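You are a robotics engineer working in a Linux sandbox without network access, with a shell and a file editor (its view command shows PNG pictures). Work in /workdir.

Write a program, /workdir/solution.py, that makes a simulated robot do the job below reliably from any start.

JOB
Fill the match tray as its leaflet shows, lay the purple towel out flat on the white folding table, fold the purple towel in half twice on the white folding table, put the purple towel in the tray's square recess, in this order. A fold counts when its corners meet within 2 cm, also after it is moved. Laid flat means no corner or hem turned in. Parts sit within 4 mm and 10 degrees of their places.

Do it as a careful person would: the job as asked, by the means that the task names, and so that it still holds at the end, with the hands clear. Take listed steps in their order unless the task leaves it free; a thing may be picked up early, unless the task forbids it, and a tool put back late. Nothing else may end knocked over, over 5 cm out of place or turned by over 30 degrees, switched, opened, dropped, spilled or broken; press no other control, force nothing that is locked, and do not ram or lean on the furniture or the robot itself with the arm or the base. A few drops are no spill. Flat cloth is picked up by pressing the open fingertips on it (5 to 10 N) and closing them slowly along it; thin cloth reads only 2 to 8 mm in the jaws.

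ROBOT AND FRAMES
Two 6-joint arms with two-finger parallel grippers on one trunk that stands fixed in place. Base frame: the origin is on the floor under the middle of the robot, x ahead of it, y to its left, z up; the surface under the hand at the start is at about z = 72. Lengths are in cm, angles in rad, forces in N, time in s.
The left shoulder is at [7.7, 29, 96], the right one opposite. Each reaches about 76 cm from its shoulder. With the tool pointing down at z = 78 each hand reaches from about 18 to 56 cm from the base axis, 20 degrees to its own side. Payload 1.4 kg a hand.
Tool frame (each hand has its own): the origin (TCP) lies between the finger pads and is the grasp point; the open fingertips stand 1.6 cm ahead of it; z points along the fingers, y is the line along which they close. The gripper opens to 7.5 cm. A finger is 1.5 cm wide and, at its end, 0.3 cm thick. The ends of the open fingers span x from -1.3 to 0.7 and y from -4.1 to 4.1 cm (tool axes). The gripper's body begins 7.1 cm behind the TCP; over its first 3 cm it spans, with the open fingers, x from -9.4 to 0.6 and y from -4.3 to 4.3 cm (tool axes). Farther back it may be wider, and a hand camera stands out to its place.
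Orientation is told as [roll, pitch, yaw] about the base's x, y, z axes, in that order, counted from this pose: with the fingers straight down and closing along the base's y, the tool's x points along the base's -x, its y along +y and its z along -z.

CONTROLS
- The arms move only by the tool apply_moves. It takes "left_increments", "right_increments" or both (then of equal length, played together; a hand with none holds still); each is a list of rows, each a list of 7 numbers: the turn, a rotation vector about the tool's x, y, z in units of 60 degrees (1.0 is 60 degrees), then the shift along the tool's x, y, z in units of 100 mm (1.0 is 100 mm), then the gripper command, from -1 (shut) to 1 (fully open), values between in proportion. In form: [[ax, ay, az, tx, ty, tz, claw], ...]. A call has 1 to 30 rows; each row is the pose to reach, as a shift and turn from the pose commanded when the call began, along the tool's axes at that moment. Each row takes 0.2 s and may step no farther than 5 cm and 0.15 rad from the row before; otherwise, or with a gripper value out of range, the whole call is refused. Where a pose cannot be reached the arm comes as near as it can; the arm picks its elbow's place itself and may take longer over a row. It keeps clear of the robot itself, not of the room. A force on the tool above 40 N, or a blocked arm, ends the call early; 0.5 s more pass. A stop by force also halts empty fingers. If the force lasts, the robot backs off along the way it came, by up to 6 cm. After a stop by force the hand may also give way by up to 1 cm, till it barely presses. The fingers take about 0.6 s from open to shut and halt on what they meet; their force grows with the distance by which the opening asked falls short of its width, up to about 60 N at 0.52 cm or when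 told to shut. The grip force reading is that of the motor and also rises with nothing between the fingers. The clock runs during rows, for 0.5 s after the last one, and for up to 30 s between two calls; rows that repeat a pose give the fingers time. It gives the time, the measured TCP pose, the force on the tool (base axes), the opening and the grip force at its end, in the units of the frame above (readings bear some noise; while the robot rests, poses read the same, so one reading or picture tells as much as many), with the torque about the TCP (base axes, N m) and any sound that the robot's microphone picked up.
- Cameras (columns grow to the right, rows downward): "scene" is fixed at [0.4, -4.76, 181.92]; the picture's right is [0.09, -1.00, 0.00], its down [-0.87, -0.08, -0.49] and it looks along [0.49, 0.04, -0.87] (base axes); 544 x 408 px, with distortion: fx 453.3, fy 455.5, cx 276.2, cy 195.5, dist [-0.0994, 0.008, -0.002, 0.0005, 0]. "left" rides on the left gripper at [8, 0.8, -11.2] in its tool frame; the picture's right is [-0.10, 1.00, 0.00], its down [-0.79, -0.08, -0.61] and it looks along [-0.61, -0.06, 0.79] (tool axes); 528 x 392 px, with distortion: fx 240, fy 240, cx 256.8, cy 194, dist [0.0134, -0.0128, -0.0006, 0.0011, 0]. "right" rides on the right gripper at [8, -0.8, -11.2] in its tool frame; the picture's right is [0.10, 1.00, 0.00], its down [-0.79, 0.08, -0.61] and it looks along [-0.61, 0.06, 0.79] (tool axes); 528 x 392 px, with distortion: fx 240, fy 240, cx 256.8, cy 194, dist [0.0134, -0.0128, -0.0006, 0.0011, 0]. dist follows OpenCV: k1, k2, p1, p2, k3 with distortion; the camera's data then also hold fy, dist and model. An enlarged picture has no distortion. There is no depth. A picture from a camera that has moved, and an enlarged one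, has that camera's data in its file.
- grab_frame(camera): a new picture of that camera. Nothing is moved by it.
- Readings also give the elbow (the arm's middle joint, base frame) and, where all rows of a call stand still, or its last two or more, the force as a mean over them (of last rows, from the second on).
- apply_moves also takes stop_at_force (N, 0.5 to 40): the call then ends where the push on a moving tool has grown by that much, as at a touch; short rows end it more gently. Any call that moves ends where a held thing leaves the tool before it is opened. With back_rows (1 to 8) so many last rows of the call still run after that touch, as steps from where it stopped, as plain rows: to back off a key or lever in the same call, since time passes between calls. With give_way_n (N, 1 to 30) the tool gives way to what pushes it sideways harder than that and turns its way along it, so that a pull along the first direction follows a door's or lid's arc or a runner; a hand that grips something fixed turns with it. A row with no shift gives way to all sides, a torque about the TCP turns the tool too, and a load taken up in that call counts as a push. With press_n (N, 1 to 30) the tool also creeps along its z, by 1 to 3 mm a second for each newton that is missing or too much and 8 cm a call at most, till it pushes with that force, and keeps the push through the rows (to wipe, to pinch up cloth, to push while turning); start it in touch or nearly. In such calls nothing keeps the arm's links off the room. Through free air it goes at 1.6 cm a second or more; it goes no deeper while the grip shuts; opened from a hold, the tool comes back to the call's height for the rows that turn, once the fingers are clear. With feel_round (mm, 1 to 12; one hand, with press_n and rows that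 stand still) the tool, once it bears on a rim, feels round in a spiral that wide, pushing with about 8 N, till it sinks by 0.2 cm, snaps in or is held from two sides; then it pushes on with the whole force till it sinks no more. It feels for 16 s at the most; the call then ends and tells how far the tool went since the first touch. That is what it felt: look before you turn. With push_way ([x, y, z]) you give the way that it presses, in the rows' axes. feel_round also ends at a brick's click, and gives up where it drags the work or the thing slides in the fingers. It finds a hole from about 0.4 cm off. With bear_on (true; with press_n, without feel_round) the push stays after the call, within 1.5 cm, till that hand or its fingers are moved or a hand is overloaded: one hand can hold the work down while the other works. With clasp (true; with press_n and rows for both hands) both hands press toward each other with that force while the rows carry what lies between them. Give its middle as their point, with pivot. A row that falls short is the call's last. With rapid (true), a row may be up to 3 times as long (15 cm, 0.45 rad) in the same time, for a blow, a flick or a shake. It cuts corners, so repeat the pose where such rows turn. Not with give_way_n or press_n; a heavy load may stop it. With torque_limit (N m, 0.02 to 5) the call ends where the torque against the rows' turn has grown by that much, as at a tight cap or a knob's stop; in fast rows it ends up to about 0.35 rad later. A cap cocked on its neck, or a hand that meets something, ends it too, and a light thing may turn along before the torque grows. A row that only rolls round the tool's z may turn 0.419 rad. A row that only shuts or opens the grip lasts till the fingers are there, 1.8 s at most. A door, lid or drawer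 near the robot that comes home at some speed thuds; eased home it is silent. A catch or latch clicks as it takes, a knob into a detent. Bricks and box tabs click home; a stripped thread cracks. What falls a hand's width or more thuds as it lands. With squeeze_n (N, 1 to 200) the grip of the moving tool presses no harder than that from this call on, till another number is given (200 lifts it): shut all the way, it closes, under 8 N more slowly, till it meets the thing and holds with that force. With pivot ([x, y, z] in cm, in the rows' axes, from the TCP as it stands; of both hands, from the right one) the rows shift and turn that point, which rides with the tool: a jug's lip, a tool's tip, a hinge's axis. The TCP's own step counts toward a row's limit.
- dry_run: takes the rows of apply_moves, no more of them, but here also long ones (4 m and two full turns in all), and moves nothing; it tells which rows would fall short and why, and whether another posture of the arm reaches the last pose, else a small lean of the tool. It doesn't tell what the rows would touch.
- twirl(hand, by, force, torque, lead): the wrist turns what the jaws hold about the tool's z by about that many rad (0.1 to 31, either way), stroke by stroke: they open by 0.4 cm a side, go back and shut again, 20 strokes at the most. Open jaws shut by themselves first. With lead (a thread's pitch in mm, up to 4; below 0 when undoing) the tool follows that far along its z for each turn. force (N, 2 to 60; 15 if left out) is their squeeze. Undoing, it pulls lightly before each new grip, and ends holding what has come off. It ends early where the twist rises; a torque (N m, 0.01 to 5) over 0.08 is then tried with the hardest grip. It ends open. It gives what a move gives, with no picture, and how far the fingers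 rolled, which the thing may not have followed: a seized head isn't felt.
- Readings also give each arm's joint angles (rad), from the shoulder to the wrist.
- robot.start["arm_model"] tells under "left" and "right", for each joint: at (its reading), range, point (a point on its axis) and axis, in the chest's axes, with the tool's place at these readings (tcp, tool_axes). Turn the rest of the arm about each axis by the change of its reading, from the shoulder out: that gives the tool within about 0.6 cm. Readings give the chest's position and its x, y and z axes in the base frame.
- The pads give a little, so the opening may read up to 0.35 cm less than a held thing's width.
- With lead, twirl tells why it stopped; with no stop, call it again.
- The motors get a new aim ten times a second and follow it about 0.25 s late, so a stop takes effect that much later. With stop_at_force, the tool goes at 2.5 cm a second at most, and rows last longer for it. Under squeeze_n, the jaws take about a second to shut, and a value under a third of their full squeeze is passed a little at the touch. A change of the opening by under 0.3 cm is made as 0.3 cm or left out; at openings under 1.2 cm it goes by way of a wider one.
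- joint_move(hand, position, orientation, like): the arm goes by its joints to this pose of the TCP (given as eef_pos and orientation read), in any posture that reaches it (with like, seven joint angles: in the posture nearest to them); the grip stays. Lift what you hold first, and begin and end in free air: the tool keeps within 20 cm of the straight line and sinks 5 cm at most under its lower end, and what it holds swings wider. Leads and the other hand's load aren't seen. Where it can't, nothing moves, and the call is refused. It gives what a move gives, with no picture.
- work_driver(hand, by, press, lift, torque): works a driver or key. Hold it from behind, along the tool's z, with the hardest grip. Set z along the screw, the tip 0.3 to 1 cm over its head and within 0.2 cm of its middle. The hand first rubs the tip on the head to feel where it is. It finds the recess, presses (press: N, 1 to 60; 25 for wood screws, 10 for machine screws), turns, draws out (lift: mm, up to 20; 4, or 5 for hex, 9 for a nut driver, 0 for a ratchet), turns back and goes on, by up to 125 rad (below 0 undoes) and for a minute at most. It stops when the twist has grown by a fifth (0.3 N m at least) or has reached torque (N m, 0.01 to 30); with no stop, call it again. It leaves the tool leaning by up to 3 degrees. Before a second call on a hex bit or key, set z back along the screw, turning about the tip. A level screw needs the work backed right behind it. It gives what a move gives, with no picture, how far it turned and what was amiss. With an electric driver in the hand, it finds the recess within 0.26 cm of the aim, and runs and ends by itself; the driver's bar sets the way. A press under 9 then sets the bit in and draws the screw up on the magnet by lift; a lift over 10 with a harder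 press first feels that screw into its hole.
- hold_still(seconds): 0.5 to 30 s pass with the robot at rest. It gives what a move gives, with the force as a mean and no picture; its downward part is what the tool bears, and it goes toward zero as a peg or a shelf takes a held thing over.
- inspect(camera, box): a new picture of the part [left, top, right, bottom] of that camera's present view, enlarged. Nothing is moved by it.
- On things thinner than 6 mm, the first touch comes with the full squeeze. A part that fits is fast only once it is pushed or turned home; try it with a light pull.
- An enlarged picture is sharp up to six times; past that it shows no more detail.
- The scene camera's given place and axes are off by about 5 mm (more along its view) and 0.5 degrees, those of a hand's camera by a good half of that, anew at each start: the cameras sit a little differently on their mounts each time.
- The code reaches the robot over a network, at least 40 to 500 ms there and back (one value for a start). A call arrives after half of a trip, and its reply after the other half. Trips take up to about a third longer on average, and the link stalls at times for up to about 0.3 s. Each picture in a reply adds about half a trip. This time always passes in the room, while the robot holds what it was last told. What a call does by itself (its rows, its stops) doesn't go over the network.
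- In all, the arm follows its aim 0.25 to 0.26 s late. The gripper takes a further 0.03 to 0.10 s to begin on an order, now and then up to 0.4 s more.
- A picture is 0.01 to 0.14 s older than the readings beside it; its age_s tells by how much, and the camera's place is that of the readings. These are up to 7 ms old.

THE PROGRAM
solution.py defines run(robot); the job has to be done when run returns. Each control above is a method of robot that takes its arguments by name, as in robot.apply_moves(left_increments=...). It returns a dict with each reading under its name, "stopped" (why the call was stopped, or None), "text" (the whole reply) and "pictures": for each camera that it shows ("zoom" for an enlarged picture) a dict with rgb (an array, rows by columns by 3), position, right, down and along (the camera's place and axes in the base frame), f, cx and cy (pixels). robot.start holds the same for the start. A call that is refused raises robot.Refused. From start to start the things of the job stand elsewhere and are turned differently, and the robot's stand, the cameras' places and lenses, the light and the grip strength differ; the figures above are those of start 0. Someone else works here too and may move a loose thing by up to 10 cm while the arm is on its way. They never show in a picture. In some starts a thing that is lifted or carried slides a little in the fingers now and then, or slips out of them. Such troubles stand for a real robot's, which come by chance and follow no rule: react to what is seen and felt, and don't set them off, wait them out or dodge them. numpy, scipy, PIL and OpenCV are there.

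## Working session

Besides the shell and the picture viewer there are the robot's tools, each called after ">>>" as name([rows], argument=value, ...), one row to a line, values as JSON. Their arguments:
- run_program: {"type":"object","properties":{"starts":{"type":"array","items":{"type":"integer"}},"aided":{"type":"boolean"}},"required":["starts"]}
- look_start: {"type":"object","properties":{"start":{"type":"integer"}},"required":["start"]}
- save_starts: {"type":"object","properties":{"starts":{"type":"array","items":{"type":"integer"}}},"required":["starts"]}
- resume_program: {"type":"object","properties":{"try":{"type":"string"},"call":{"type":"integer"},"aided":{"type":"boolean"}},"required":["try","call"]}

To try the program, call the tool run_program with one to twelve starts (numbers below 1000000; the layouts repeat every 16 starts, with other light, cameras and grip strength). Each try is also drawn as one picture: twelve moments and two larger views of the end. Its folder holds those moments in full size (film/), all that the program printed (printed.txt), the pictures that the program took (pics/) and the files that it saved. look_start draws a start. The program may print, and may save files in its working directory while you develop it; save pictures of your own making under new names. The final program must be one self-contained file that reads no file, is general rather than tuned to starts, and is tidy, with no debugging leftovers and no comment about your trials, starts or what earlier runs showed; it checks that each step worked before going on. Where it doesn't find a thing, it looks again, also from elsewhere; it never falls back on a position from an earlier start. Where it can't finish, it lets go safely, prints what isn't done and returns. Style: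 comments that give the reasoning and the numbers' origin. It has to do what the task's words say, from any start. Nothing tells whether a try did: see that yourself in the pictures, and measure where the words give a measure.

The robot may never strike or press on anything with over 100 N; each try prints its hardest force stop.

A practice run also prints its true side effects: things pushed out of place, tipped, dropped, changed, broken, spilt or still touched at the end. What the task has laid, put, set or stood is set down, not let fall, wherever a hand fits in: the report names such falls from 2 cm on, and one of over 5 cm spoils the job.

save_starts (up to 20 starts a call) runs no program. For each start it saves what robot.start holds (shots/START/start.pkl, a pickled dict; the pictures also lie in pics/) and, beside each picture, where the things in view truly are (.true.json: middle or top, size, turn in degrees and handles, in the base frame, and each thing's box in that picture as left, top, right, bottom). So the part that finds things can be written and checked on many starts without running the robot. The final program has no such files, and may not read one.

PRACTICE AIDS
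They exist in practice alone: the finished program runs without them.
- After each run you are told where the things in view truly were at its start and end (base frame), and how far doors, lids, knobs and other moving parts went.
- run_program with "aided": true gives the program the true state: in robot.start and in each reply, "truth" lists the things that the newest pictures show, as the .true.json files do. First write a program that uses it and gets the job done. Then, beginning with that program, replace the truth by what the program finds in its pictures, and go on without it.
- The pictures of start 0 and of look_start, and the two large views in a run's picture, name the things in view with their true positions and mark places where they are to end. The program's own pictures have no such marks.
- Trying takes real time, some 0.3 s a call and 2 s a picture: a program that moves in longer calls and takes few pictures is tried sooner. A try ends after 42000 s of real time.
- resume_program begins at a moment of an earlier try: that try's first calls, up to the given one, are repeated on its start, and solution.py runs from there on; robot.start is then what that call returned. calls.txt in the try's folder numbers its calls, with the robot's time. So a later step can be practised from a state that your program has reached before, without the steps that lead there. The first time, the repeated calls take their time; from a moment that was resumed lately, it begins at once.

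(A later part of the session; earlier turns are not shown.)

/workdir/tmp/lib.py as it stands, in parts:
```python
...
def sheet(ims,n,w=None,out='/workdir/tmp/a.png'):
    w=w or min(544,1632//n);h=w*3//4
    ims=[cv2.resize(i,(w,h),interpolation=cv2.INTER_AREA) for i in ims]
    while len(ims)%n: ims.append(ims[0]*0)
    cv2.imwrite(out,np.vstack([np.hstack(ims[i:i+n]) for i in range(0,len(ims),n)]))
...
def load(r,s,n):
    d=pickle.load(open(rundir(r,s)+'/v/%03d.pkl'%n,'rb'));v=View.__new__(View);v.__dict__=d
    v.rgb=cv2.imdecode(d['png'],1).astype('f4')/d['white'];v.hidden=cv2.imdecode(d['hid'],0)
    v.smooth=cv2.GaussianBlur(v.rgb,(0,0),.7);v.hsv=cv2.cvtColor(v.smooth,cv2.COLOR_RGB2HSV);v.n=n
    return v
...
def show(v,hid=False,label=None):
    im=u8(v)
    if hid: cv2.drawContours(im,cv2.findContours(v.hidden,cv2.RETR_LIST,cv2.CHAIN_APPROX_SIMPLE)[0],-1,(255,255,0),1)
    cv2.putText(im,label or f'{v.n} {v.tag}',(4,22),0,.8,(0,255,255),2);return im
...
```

```bash
cd /workdir && cat > tmp/t2.py <<'E'
exec(open('/workdir/tmp/lib.py').read())
ims=[show(load(8,s,n),True,f'{s}:{n}') for s,n in((0,3),(0,10),(0,22),(0,24),(0,25),(3,21),(3,12),(7,26),(7,27),(7,28),(7,29),(7,44))]
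sheet(ims,4)
E
python3 tmp/t2.py; grep -v " fit q" runs/008_start9/dev.txt | cut -c1-190 | sed -e 's/array//g; s/np.float64//g' | grep -E "aim|seat|FEEL|STOP|take_part|close_look|plan" | head -50
```

```text
[  69.7  192 p19] plan white ball cost 0.195 right take yaw/tilt 30.0 15.0 seat put 14.484 15.0
[  77.3  214 p21] close_look True [40.5  -3.26 75.97] vs truth [0.5  0.04 0.17]
[  84.6  233 p21] take_part [-0.32  0.    0.56] gap 6.06
[  89.4  252 p23] aim None true off [-0.5   0.    1.65] F [-1.9  0.7 -1.5]
[  89.4  252 p23] seat_part not seen
[  93.0  265 p25] aim None true off [-0.1   0.1   1.85] F [ 0.8  0.5 -1.3]
[  93.0  265 p25] seat_part not seen
[  96.8  278 p27] aim None true off [-0.2   0.    2.05] F [-0.6  0.  -1.3]
[  96.8  278 p27] seat_part not seen
[ 105.3  307 p27] plan white ball cost 0.196 right take yaw/tilt 29.979 15.0 seat put 14.377 15.0
[ 106.5  315 p29] close_look True [40.5  -3.19 76.07] vs truth [0.5  0.11 0.27]
[ 114.9  342 p29] take_part [-0.14 -0.    0.65] gap 6.06
[ 119.8  359 p31] aim None true off [-0.3   0.2   1.65] F [-0.1  0.2 -0.6]
[ 119.8  359 p31] seat_part not seen
[ 123.4  371 p33] aim ('hold', ([-0.74, -0.01,  1.36]), 'lean', ([ 0.36, -1.87]), 'off', ([0.45, 0.32, 1.13])) true off [-0.4   0.1   1.65] F [-0.2 -0.2 -0.8]
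[ 128.1  383 p33] seat_part None
[ 128.1  385 p34] check_seated True true off [ 0.    0.   -0.05] 47
[ 128.1  385 p34] plan red ball cost 0.872 right take yaw/tilt 14.67 -9.192 seat put 59.239 15.0
[ 132.2  398 p36] close_look True [24.48 -3.13 75.69] vs truth [ 0.48  0.27 -0.11]
[ 138.1  413 p36] take_part [-0.33  0.    0.59] gap 6.06
[ 144.2  439 p38] aim None true off [-0.6  -0.2   1.95] F [-0.2  0.3 -1.5]
[ 144.2  439 p38] seat_part not seen
[ 147.9  453 p40] aim None true off [-0.5  -0.1   2.05] F [ 0.   0.4 -0.6]
[ 147.9  453 p40] seat_part not seen
[ 151.8  470 p42] aim None true off [-0.2  -0.3   2.15] F [ 0.3 -0.1 -1. ]
[ 151.8  470 p42] seat_part not seen
[ 161.2  498 p42] plan red ball cost 0.618 right take yaw/tilt 60.05 15.0 seat put -60.462 15.0
[ 166.3  513 p44] close_look True [24.39 -3.02 75.71] vs truth [ 0.39  0.38 -0.09]
[ 174.7  531 p44] take_part [-0.15 -0.    0.58] gap 6.06
[ 184.1  565 p46] aim ('hold', ([-0.21,  0.01,  0.28]), 'lean', ([-8.14, -6.09]), 'off', ([-0.36,  0.06,  2.11])) true off [-0.4   0.1   2.25] F [ 0.4 -0.2 -0.9]
[ 189.5  580 p46] seat_part None
[ 189.5  582 p47] check_seated True true off [ 0.    0.   -0.05] 9
[ 189.5  582 p47] plan yellow ball cost 0.36 right take yaw/tilt 45.0 15.0 seat put -60.801 15.0
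[ 196.1  603 p49] close_look True [32.45 -3.12 76.06] vs truth [0.45 0.28 0.26]
[ 204.3  622 p49] take_part [-0.09  0.    0.76] gap 6.06
[ 212.4  646 p51] aim ('hold', ([0.01, 0.03, 0.71]), 'lean', ([-0.45, -0.99]), 'off', ([-0.39,  0.2 ,  1.93])) true off [-0.4   0.1   1.95] F [-1.5  0.9  0. ]
[ 217.5  659 p51] seat_part None
[ 217.5  660 p52] check_seated True true off [ 0.    0.   -0.05] 4
[ 217.5  660 p52] plan blue chalk cost 0.654 right take yaw/tilt 92.162 8.0 seat put -0.915 8.0
[ 226.3  683 p54] close_look True [26.82 -9.96 73.55] vs truth [0.32 0.14 0.25]
[ 233.4  700 p54] take_part [0.03 0.   1.93] gap 2.31
[ 241.5  729 p56] aim ('hold', ([-0.09,  0.11,  2.21]), 'lean', ([-0.47,  1.79]), 'off', ([ 0.33, -0.07,  3.35])) true off [ 0.2  -0.2   3.55] F [-1.7  0.4  0.6]
[ 243.4  737 p57] aim ('hold', ([-0.13,  0.13,  2.25]), 'lean', ([-0.57,  0.47]), 'off', ([-0.04, -0.15,  2.09])) true off [-0.2  -0.3   2.35] F [-1.5  0.1 -0.6]
[ 245.0  743 p58] aim ('hold', ([-0.09,  0.13,  2.2 ]), 'lean', ([-0.5 ,  0.59]), 'off', ([ 0.02, -0.21,  1.89])) true off [-0.1  -0.3   2.15] F [-2.3 -1.3 -0.2]
[ 246.7  752 p59] aim ('hold', ([-0.12,  0.13,  2.24]), 'lean', ([-0.29, -0.2 ]), 'off', ([ 0.09, -0.23,  1.91])) true off [ 0.   -0.3   2.15] F [-3.5 -0.6 -0.3]
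[ 248.4  758 p60] aim ('hold', ([-0.12,  0.14,  2.25]), 'lean', ([-0.07, -0.18]), 'off', ([-0.03, -0.3 ,  1.48])) true off [-0.2  -0.4   1.75] F [ 3.6 -0.3 -0.3]
[ 250.2  765 p61] aim ('hold', ([-0.11,  0.13,  2.23]), 'lean', ([ 0.03, -0.02]), 'off', ([-0.08, -0.28,  1.79])) true off [-0.2  -0.4   2.05] F [ 3.5  0.1 -0.7]
[ 269.1  838 p61] FEEL time: 269.1 | left_eef_pos: [14.65, 54.1, 97.16] | left_orientation: [0.005, -0.173, 1.227] | left_ft_force: [-0.2, -0.6, -0.6] | left_mean force: [0.11, 0.11, 0.03] |
[ 269.1  838 p61] seat_part blocked
[ 273.5  857 p63] aim ('hold', ([0.04, 0.06, 2.02]), 'lean', ([-0.27,  0.84]), 'off', ([ 0.11, -0.2 ,  3.41])) true off [ 0.2  -0.2   3.45] F [ 0.6 -0.6  0.7]
```

View /workdir/tmp/a.png

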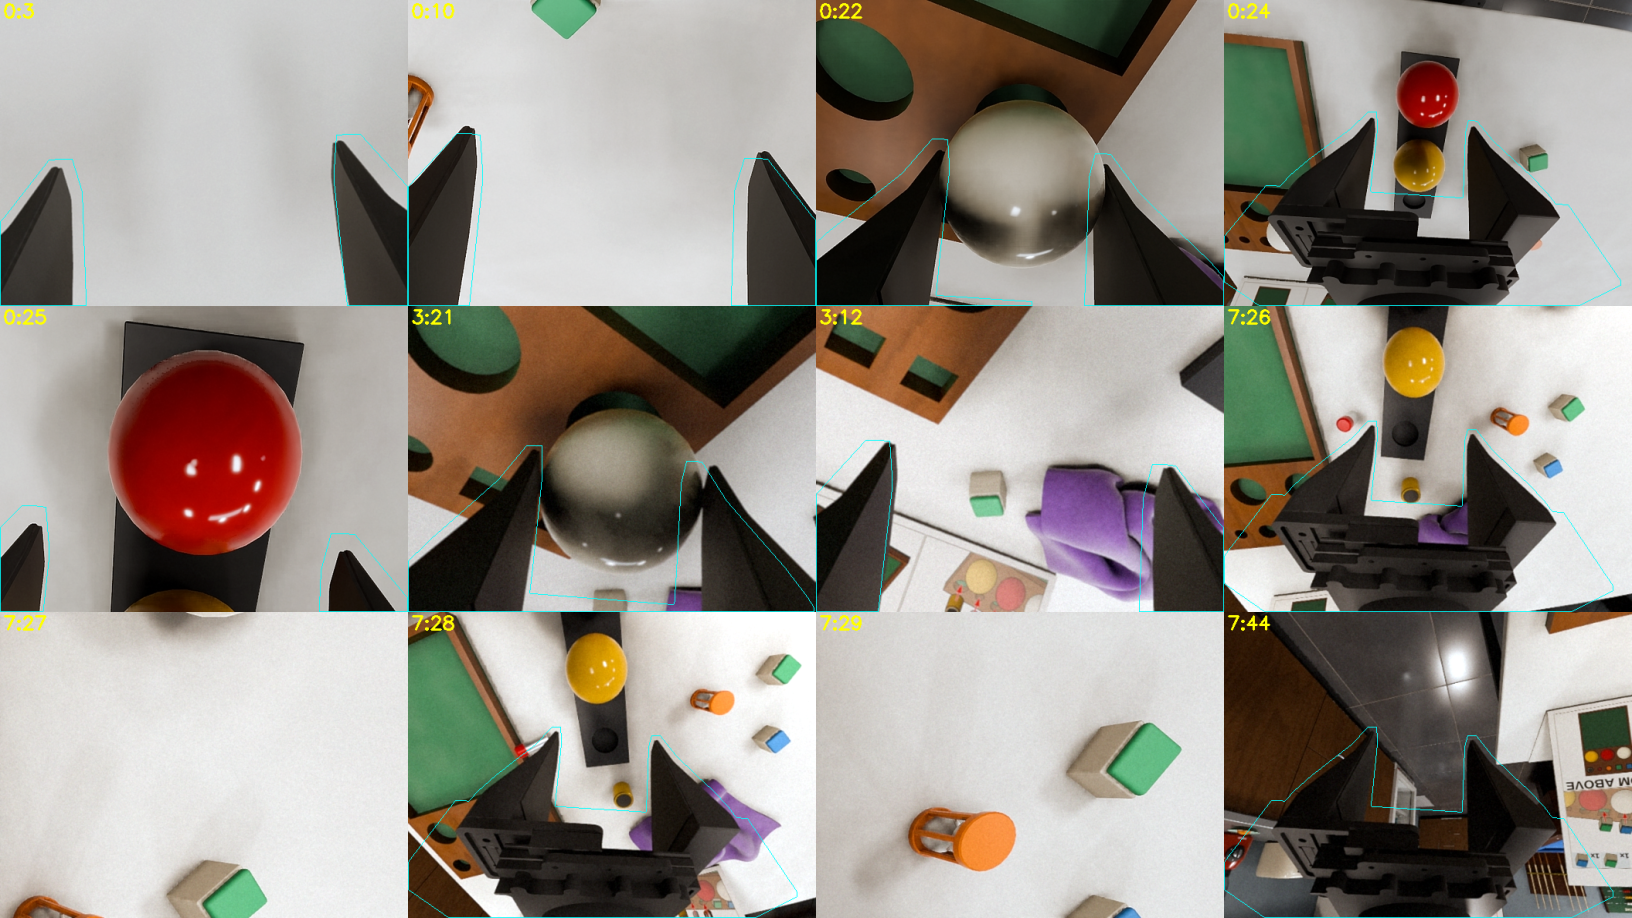

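```bash
cd /workdir; ls; wc -l src/*; cat build.sh
```

```text
build.sh
pics
runs
shots
solution.py
src
start0
tmp
  219 src/10_base.py
  289 src/20_rig.py
  341 src/30_tray.py
  184 src/40_parts.py
  441 src/50_fill.py
  111 src/base.py
   46 src/dev.py
   79 src/dev2.py
 1710 total
#!/bin/bash
# usage: build.sh files...
cat "$@" > /workdir/solution.py
```

```bash
cd /workdir; cat src/10_base.py src/20_rig.py
```

```text
"""Fill the match tray, lay the towel flat, fold it twice and put it in the tray's recess.

Lengths are in cm and angles in rad, in the base frame. The program first calibrates both arms and all three
cameras on the empty tray. After that it finds every thing afresh before it touches it, and looks at the result
of every step.
"""
import copy
import itertools
import math

import cv2
import numpy as np
from scipy.optimize import least_squares
from scipy.spatial.transform import Rotation

TABLE = 72.0                        # height of the table top, as the task gives it
UP = np.array([0.0, 0.0, 1.0])
DOWN = np.diag([-1.0, 1.0, -1.0])   # the tool's axes with the fingers straight down
SIDES = ('left', 'right')
DEG = math.pi / 180


class Trouble(Exception):
    """A step did not work out; the text says which."""


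# ---------------------------------------------------------------------------------------------------- geometry

def norm(v):
    return float(np.linalg.norm(v))


def unit(v):
    return np.asarray(v, float) / max(norm(v), 1e-9)


def wrap(angle, period=2 * math.pi):
    return (angle + period / 2) % period - period / 2


def rot(vector):
    return cv2.Rodrigues(np.array(vector, float))[0]


def rotvec(matrix):
    return Rotation.from_matrix(matrix).as_rotvec()


def at(point, z):
    """The point moved to the height z."""
    return np.array([point[0], point[1], z], float)


def heading(v):
    return math.atan2(v[1], v[0])


def toward(angle):
    return np.array([math.cos(angle), math.sin(angle), 0.0])


def attitude(yaw, tilt=0.0):
    """Tool axes with the jaws level, the fingers leaning by tilt from straight down toward the heading yaw."""
    return rot([0, 0, yaw]) @ rot([0, -tilt, 0]) @ DOWN


# -------------------------------------------------------------------------------------------------- kinematics
# The lengths and ranges are those of robot.start["arm_model"], put into closed form: turret, shoulder, elbow,
# wrist pitch, wrist swing and roll. The TCP lies HAND_OFFSET beside the roll axis.

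SHOULDER = {'left': np.array([6.0, 30.0, 96.0]), 'right': np.array([6.0, -30.0, 96.0])}
TURRET, UPPER, FORE, FORE_BEND, WRIST, HAND, HAND_OFFSET = 2.0, 26.4, 25.23, 0.2403, 7.4, 16.63, 4.4
LIMITS = np.array([[-2.5, 2.5], [-1.535, 2.059], [0.035, 3.054], [-1.535, 1.535], [-1.535, 1.535], [-2.059, 2.059]])


def solve(side, p, R):
    """The joint angles for a tool pose, and how far the arm is stretched (1 is straight)."""
    x, z = R[:, 0], R[:, 2]
    w = p - HAND_OFFSET * x - HAND * z - SHOULDER[side]
    turret = math.atan2(w[1], w[0])
    c, s = math.cos(turret), math.sin(turret)
    pitch = math.atan2(z[0] * c + z[1] * s, z[2]) % (2 * math.pi)
    swing = math.asin(max(-1.0, min(1.0, z[1] * c - z[0] * s)))
    r = w[0] * c + w[1] * s - TURRET - WRIST * math.sin(pitch)
    h = w[2] - WRIST * math.cos(pitch)
    d = math.hypot(r, h)
    bend = math.acos(max(-1.0, min(1.0, (d * d - UPPER ** 2 - FORE ** 2) / (2 * UPPER * FORE))))
    shoulder = math.atan2(r, h) - math.atan2(FORE * math.sin(bend), UPPER + FORE * math.cos(bend))
    elbow = bend + FORE_BEND
    axis = np.array([c * math.cos(pitch), s * math.cos(pitch), -math.sin(pitch)])
    roll = math.atan2(-(axis @ R[:, 1]), axis @ x)
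    return np.array([turret, shoulder, elbow, wrap(pitch - shoulder - elbow), swing, roll]), d / (UPPER + FORE)


def skeleton(side, q):
    """Shoulder, elbow, wrist, the root of the hand and the TCP as points, and the tool's axes."""
    out = toward(q[0])
    points = [SHOULDER[side] + TURRET * out]
    for length, angle in (UPPER, q[1]), (FORE, q[1] + q[2] - FORE_BEND), (WRIST, q[1] + q[2] + q[3]):
        points.append(points[-1] + length * (out * math.sin(angle) + UP * math.cos(angle)))
    R = rot([0, 0, q[0]]) @ rot([0, q[1] + q[2] + q[3], 0]) @ rot([-q[4], 0, 0]) @ rot([0, 0, q[5]])
    return np.array(points + [points[-1] + HAND * R[:, 2] + HAND_OFFSET * R[:, 0]]), R


def forward(side, q):
    points, R = skeleton(side, q)
    return points[-1], R


def ease(t):
    return 0.3 * t + 0.7 * t * t * (3 - 2 * t)


def glide(start, end, step=3.0, rows=1):
    """Rows (place, axes, opening) along the straight line between two such poses, eased at both ends.

    step is the mean travel in a row of 0.2 s; the ease makes the fastest row 1.35 times as long.
    """
    turn = rotvec(start[1].T @ end[1])
    n = max(rows, math.ceil(norm(end[0] - start[0]) / step), math.ceil(norm(turn) / min(0.095, step / 15)))
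    return [(start[0] + t * (end[0] - start[0]), start[1] @ rot(t * turn), start[2] + t * (end[2] - start[2]))
            for t in ease(np.arange(1, n + 1) / n)]


# ---------------------------------------------------------------------------------------------------- pictures

def table_white(rgb):
    """The colour of the white table in a picture, which is the largest bright grey thing in it."""
    pixels = rgb.reshape(-1, 3).astype(np.float32)
    low, high = pixels.min(1), pixels.max(1)
    return np.median(pixels[(low >= np.percentile(low, 80)) & (high - low < 0.3 * high)], 0)


def sample(image, pixels, outside=0.0):
    """The image's values at pixel positions of any shape."""
    flat = np.asarray(pixels, np.float32).reshape(-1, 2)
    count = len(flat)
    grid = np.resize(flat, (count // 1000 + 1, 1000, 2))    # remap takes no more than 32767 columns
    values = cv2.remap(image, grid[..., 0], grid[..., 1], cv2.INTER_LINEAR, borderValue=(outside,) * 3)
    return values.reshape((-1,) + image.shape[2:])[:count].reshape(np.shape(pixels)[:-1] + image.shape[2:])


def ramp(values, low, high):
    return np.clip((values - low) / (high - low), 0, 1)


class View:
    """A picture, scaled so that the table is white (1, 1, 1), with the place c and the axes R of its camera."""

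    def __init__(self, picture, white):
        self.rgb = picture['rgb'].astype(np.float32) / white
        self.size = np.array(self.rgb.shape[1::-1])
        self.c = np.array(picture['position'], float)
        u, _, v = np.linalg.svd(np.array([picture['right'], picture['down'], picture['along']], float).T)
        self.R = u @ v
        self.f = float(picture['f'])
        self.K = np.array([[self.f, 0, picture['cx']], [0, picture.get('fy', self.f), picture['cy']], [0, 0, 1.0]])
        self.dist = np.array(picture.get('dist', np.zeros(5)), float)
        self.smooth = cv2.GaussianBlur(self.rgb, (0, 0), 0.7)
        self.hsv = cv2.cvtColor(self.smooth, cv2.COLOR_RGB2HSV)
        self.hidden = np.zeros(self.rgb.shape[:2], np.uint8)    # where the robot itself is in the way

    def moved(self, change):
        """The same picture, its camera turned by change[:3] and shifted by change[3:]."""
        other = copy.copy(self)
        other.R, other.c = rot(change[:3]) @ self.R, self.c + change[3:6]
        return other

    def project(self, points):
        q = (np.asarray(points, float) - self.c) @ self.R
        depth = np.maximum(q[..., 2], 0.5)
        x, y = q[..., 0] / depth, q[..., 1] / depth
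        if self.dist.any():
            k1, k2, p1, p2, k3 = self.dist
            r2 = np.minimum(x * x + y * y, 2.2)     # outside the picture the lens polynomial folds back
            g = 1 + r2 * (k1 + r2 * (k2 + r2 * k3))
            x, y = x * g + 2 * p1 * x * y + p2 * (r2 + 2 * x * x), y * g + p1 * (r2 + 2 * y * y) + 2 * p2 * x * y
        return np.stack([self.K[0, 0] * x + self.K[0, 2], self.K[1, 1] * y + self.K[1, 2]], -1)

    def rays(self, pixels):
        pixels = np.asarray(pixels, float)
        flat = cv2.undistortPoints(pixels.reshape(-1, 1, 2).copy(), self.K, self.dist)[:, 0]
        rays = np.c_[flat, np.ones(len(flat))] @ self.R.T
        return (rays / np.linalg.norm(rays, axis=1, keepdims=True)).reshape(pixels.shape[:-1] + (3,))

    def on_plane(self, pixels, z):
        rays = self.rays(pixels)
        return self.c + rays * ((z - self.c[2]) / np.minimum(rays[..., 2], -1e-3))[..., None]

    def shows(self, pixels, margin=3):
        return ((pixels >= margin) & (pixels <= self.size - 1 - margin)).all(-1)

    def scale(self, point):
        """Pixels per cm at a point."""
        return self.f / max((np.asarray(point) - self.c) @ self.R[:, 2], 1.0)

    def tint(self, hue, spread, saturation, value=0.15):
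        """0 to 1 for each pixel: its hue is within spread of hue (degrees), and it is that vivid and bright."""
        h, s, v = cv2.split(self.hsv)
        return (ramp(abs(wrap(h - hue, 360)), spread + 2, spread - 2) * ramp(s, saturation - 0.06, saturation + 0.06)
                * ramp(v, value - 0.04, value + 0.04)).astype(np.float32)


class Chart:
    """A square grid on a level plane, to look at pictures from straight above. Rows go along x, columns along y."""

    def __init__(self, low, high, cell):
        self.low, self.cell = np.array(low[:2], float), cell
        axes = [np.arange(low[i], high[i], cell) for i in (0, 1)]
        self.xy = np.stack(np.meshgrid(*axes, indexing='ij'), -1)

    def draw(self, view, image, z, outside=0.0):
        return sample(image, view.project(np.dstack([self.xy, np.full(self.xy.shape[:2], z)])), outside)

    def pixels(self, points):
        return ((np.asarray(points)[..., :2] - self.low) / self.cell)[..., ::-1]

    def places(self, pixels):
        return np.asarray(pixels, float)[..., ::-1] * self.cell + self.low


# ------------------------------------------------------------------------------------------------------ the rig

OPEN = 7.5
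# Friction holds a joint until its command leads the reading by this much, going down and going up
# (measured with small steps of each joint; the values are kept up to date as the arm moves).
DEAD_BAND = np.array([[-4.5, -16.0, -9.0, -9.0, -9.0, -6.0], [4.5, 11.5, 7.0, 8.0, 9.0, 6.0]]) / 1000
# The outline of an open finger in the tool's axes, measured on enlarged side views of the gripper:
# z, the least and the greatest x, and the thickness there.
FINGER = np.array([[1.6, -0.45, 0.65, 0.3], [-1.0, -2.9, 0.7, 0.8], [-3.0, -4.8, 0.75, 1.5], [-4.2, -6.3, 0.8, 1.9],
                   [-5.3, -9.5, 0.8, 2.2], [-6.3, -9.5, 0.8, 2.3]])
TIP = FINGER[0, 0]


def finger_corners(opening, sign):
    return np.array([[x, sign * (opening / 2 + y), z] for z, x0, x1, thick in FINGER for x in (x0, x1)
                     for y in (0, thick)])


class Arm:
    """One arm. Its poses are true ones: the readings plus the joint offsets found by calibration."""

    def __init__(self, side, start):
        self.side = side
        self.offset = np.zeros(6)
        self.band = DEAD_BAND.copy()
        self.opening = OPEN
        self.take(start)
        self.picture = start['pictures'][side]
        self.white = table_white(self.picture['rgb'])
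        view = View(self.picture, self.white)
        p, R = self.command = forward(side, self.read)
        self.eye, self.eye_axes = (view.c - p) @ R, R.T @ view.R
        self.command_known = False

    def take(self, reply):
        """Keeps a reply's readings. The tool's pose has more digits than the joint angles, so they come from it."""
        R = Rotation.from_euler('xyz', reply[self.side + '_orientation']).as_matrix() @ DOWN
        self.read = solve(self.side, np.array(reply[self.side + '_eef_pos'], float), R)[0]
        self.gap = float(reply[self.side + '_finger_gap'])
        self.force = np.array(reply.get(self.side + '_mean force', reply[self.side + '_ft_force']), float)

    @property
    def q(self):
        return self.read + self.offset

    @property
    def pose(self):
        return (*forward(self.side, self.q), self.opening)

    def slack(self, p, R):
        """How far (rad) a pose is from the nearest joint limit or from the straight arm; below 0 it is out of reach."""
        q, stretch = solve(self.side, p, R)
        q -= self.offset
        return min((q - LIMITS[:, 0]).min(), (LIMITS[:, 1] - q).min(), (0.995 - stretch) * 8)

    def within_reach(self, p, R):
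        """The place, drawn in toward the shoulder if the arm would have to be straight to get there."""
        for _ in range(12):
            if solve(self.side, p, R)[1] > 0.985:
                p = p + 0.5 * unit(at(SHOULDER[self.side] - p, 0))
        return p

    def path(self, *stops, step=3.0, rows=1):
        """Rows from the present pose through the stops, each (place, axes) or (place, axes, opening)."""
        result = [self.pose]
        for stop in stops:
            result += glide(result[-1], (np.asarray(stop[0], float), *stop[1:], result[-1][2])[:3], step, rows)
        return result[1:]

    def swing(self, p, R, opening=None, start=None):
        """Rows to a pose with all joints turning evenly, for long ways through free air."""
        start = start or self.pose
        q0, q1 = solve(self.side, *start[:2])[0], solve(self.side, np.asarray(p, float), R)[0]
        coarse = [forward(self.side, q0 + t * (q1 - q0)) for t in np.linspace(0, 1, 7)]
        n = math.ceil(sum(max(norm(b[0] - a[0]) / 3.4, norm(rotvec(a[1].T @ b[1])) / 0.1)
                          for a, b in zip(coarse, coarse[1:]))) + 1
        poses = [forward(self.side, q0 + ease(t) * (q1 - q0)) for t in np.arange(1, n + 1) / n]
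        floor = min(start[0][2], p[2])
        return [(at(place, max(place[2], floor)), axes, start[2] if opening is None else opening) for place, axes in poses]

    def commands(self, rows):
        """The poses to command for these rows: each joint leads by its dead band in the way that it turns."""
        low, high = self.band
        lead = np.clip(solve(self.side, *self.command)[0] - self.read, low, high)
        before, result = self.q, []
        for p, R, opening in rows:
            q = solve(self.side, p, R)[0]
            lead = np.clip(lead + (q - before) / 0.003 * (high - low), low, high)
            result.append((*forward(self.side, q - self.offset + lead), opening))
            before = q
        return result

    def learn(self, before):
        """After a free move, what a joint still lags behind its command is the edge of its dead band."""
        lead = solve(self.side, *self.command)[0] - self.read
        for j, moved in enumerate(self.read - before):
            edge = int(moved > 0)
            if 0.003 < abs(moved) < 0.12 and abs(lead[j] - self.band[edge, j]) < 0.008:
                self.band[edge, j] += 0.35 * (lead[j] - self.band[edge, j])

    def camera(self, p, R, view=None):
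        """A view (by default a blank one) with its camera where it is when the tool has this pose."""
        view = copy.copy(view or View(self.picture, self.white))
        view.c, view.R = p + R @ self.eye, R @ self.eye_axes
        return view

    def finger_mask(self, view, grow=0.15):
        """Where the fingers and the gripper's body cover a picture of this hand, with a margin of grow cm."""
        mask = np.zeros(view.rgb.shape[:2], np.uint8)
        local = self.camera(np.zeros(3), np.eye(3), view)
        body = np.array(list(itertools.product((-9.5, 0.9), (-6.5, 6.5), (-6.0, -9.0))))
        pieces = [finger_corners(self.gap, sign)[i:i + 8] for sign in (-1, 1) for i in range(0, 20, 4)]
        for corners in pieces + [body]:
            cv2.fillConvexPoly(mask, cv2.convexHull(np.round(local.project(corners)).astype(np.int32)), 1)
        size = 2 * round(grow * local.scale(np.zeros(3))) + 1
        return cv2.dilate(mask, np.ones((size, size), np.uint8))


class Rig:
    """The robot: two arms and three cameras."""

    def __init__(self, robot):
        self.robot = robot
        self.arms = {side: Arm(side, robot.start) for side in SIDES}
        picture = robot.start['pictures']['scene']
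        self.white = table_white(picture['rgb'])
        self.scene = View(picture, self.white)

    def take(self, reply):
        for arm in self.arms.values():
            arm.take(reply)
        return reply

    def move(self, paths, touching=False, **options):
        """Plays the rows of one or both arms, {arm: rows}. Returns why it stopped early, or None."""
        count = max(len(rows) for rows in paths.values())
        tracks = {arm: [(*arm.command, arm.opening)] + arm.commands(rows + rows[-1:] * (count - len(rows)))
                  for arm, rows in paths.items()}
        i = 1
        while i < len(next(iter(tracks.values()))):
            # The lead can make a row longer than the 5 cm and 0.15 rad allowed; such rows are halved.
            if any(norm(t[i][0] - t[i - 1][0]) > 4.9 or norm(rotvec(t[i][1].T @ t[i - 1][1])) > 0.135
                   for t in tracks.values()):
                for track in tracks.values():
                    track.insert(i, halfway(track[i - 1], track[i]))
            else:
                i += 1
        before = {arm: arm.read for arm in paths}
        done = 1
        while done < i:
            # A call ends after 30 rows, or at 1.4 rad from its start, where turn vectors begin to overstate a step.
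            end = done + 1
            while end < min(i, done + 30) and all(norm(rotvec(t[done - 1][1].T @ t[end][1])) < 1.4
                                                  for t in tracks.values()):
                end += 1
            stopped = self.play({arm: track[done:end] for arm, track in tracks.items()}, options)
            if stopped:
                return stopped
            done = end
        if not touching:
            for arm in paths:
                arm.learn(before[arm])
        return None

    def play(self, tracks, options):
        for arm, track in tracks.items():
            p0, R0 = arm.command
            options = {**options, arm.side + '_increments': [
                [*map(float, rotvec(R0.T @ R) / (60 * DEG)), *map(float, (p - p0) @ R0 / 10),
                 float(np.clip(2 * opening / OPEN - 1, -1, 1))] for p, R, opening in track]}
        stopped = self.take(self.robot.apply_moves(**options))['stopped']
        for arm, track in tracks.items():
            arm.command, arm.opening = track[-1][:2], track[-1][2]
            if stopped or 'press_n' in options:
                # The robot has changed the commanded pose by itself; it lies near the reading.
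                arm.command, arm.command_known = forward(arm.side, arm.read + arm.band.mean(0)), False
        return stopped

    def renew(self, arm):
        """Makes the commanded pose known exactly, by commanding the present one outright. For free air only."""
        if not arm.command_known:
            p, R = forward(arm.side, arm.read)
            angles = Rotation.from_matrix(R @ DOWN).as_euler('xyz')
            try:
                self.take(self.robot.joint_move(hand=arm.side, position=p.tolist(), orientation=angles.tolist()))
            except self.robot.Refused:
                return
            arm.command, arm.command_known = (p, R), True

    def settle(self, arm, p, R, within=0.15, tries=2):
        """Trims the last millimetres that friction has left."""
        for _ in range(tries):
            now = arm.pose
            if norm(now[0] - p) < within and norm(rotvec(now[1].T @ R)) < 0.02:
                break
            self.move({arm: arm.path((p, R), step=0.6, rows=2)})

    def look(self, arm=None, around=None, margin=0.0):
        """A new picture of a hand's camera, or of the scene camera; enlarged around some points if they are given."""
        name = arm.side if arm else 'scene'
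        whole = arm.camera(*arm.pose[:2]) if arm else self.scene
        box = None
        if around is not None:
            pixels = np.clip(whole.project(np.reshape(around, (-1, 3))), 0, whole.size)
            grow = margin * whole.scale(np.reshape(around, (-1, 3)).mean(0))
            # Enlarging adds detail up to six times; the box gets the picture's own shape and stays inside it.
            half = max(((np.ptp(pixels, axis=0) / 2 + grow) / whole.size).max(), 0.5 / 6) * whole.size
            if half[0] < 0.42 * whole.size[0]:
                middle = np.clip((pixels.min(0) + pixels.max(0)) / 2, half, whole.size - half)
                box = [int(round(value)) for value in (*(middle - half), *(middle + half))]
        if box:
            picture = self.robot.inspect(camera=name, box=box)['pictures']['zoom']
        else:
            picture = self.robot.grab_frame(camera=name)['pictures'][name]
        view = View(picture, arm.white if arm else self.white)
        view.c, view.R = whole.c, whole.R
        view.hidden = arm.finger_mask(view) if arm else self.arms_mask(view)
        return view

    def arms_mask(self, view, postures=None):
        """Where the arms cover a scene picture, drawn as thick lines that hold links, motors and hand cameras."""
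        mask = np.zeros(view.rgb.shape[:2], np.uint8)
        for side, q in (postures or {side: arm.q for side, arm in self.arms.items()}).items():
            points, R = skeleton(side, q)
            tcp = points[-1]
            links = [(points[0] - 10 * UP, points[0], 4.5), (points[0], points[1], 5.0), (points[1], points[2], 6.0),
                     (points[2], points[3], 6.0), (points[3], tcp + R @ [-4.4, 0, -8], 4.0),
                     (tcp + R @ [-4.4, 0, -5], tcp + R @ [-4.4, 0, -8], 7.0), (tcp + R @ [0, 4, 1], tcp + R @ [0, -4, 1], 1.5),
                     (tcp + R @ [-4.4, 0, -12.5], tcp + R @ [8.8, 0, -12.1], 2.0)]
            for a, b, radius in links:
                ends = [tuple(int(k) for k in np.clip(view.project(e), -9000, 9000)) for e in (a, b)]
                cv2.line(mask, *ends, 1, int(min(2 * radius * max(view.scale(a), view.scale(b)), 2000)) + 1)
        return mask

    def park(self, *arms, clear=None):
        """Swings arms out to their own sides; given points, to where they hide the least of the ground between them."""
        paths = {}
        for arm in arms:
            yaws = np.array([70, 40, 5] if clear is not None else [70]) * DEG * (1 if arm.side == 'left' else -1)
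            poses = [(at(SHOULDER[arm.side] + 26 * toward(yaw), 97.0), attitude(yaw, 10 * DEG)) for yaw in yaws]
            if clear is not None:
                ground = np.zeros(self.scene.rgb.shape[:2], np.uint8)
                cv2.fillConvexPoly(ground, cv2.convexHull(self.scene.project(clear).astype(np.int32)), 1)
                poses.sort(key=lambda pose: round(
                    20 * (ground & self.arms_mask(self.scene, {arm.side: solve(arm.side, *pose)[0]})).sum()
                    / max(ground.sum(), 1)))
            if norm(poses[0][0] - arm.pose[0]) > 2:
                paths[arm] = self.over(arm, *poses[0])
        if paths:
            self.move(paths)

    def over(self, arm, p, R, opening=None, height=85.0):
        """Rows that rise to a height above everything on the table, swing across and come straight down to a pose."""
        def aloft(place, axes):
            stops = [arm.within_reach(place + max(0.0, height - place[2]) * way_up(axes), axes)]
            if stops[0][0] < 32 and stops[0][2] < 92:
                stops.append(np.array([32, *stops[0][1:]]))     # the hand turns only where it can't meet the shelf
            return stops

        start, p = arm.pose, np.asarray(p, float)
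        if norm((p - start[0])[:2]) < 3 and norm(rotvec(R.T @ start[1])) < 0.2:
            return arm.path((p, R, start[2] if opening is None else opening))
        rows = arm.path(*[(stop, start[1]) for stop in aloft(*start[:2]) if norm(stop - start[0]) > 1])
        *down, top = [p] + [stop for stop in aloft(p, R) if norm(stop - p) > 0.5]
        rows += arm.swing(top, R, opening, rows[-1] if rows else None)
        for stop in reversed(down):
            rows += glide(rows[-1], (stop, R, rows[-1][2]), 2.5, 2)
        return rows

    def go(self, arm, p, R, opening=None, height=85.0):
        """Takes one arm to a pose by way of free air, after parking the other one."""
        self.park(*(other for other in self.arms.values() if other is not arm))
        self.renew(arm)
        return self.move({arm: self.over(arm, p, R, opening, height)})

    def grip(self, openings, rows=1, **options):
        """Moves only the fingers, {arm: opening}."""
        return self.play({arm: [(*arm.command, opening)] * rows for arm, opening in openings.items()}, options)


def way_up(R):
    """The step for each cm of rise: straight up, but out from under the shelf if the fingers lean toward the robot."""
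    return np.array([max(0.0, R[0, 2] / R[2, 2]), 0.0, 1.0])


def halfway(a, b):
    return (a[0] + b[0]) / 2, a[1] @ rot(rotvec(a[1].T @ b[1]) / 2), b[2]
```

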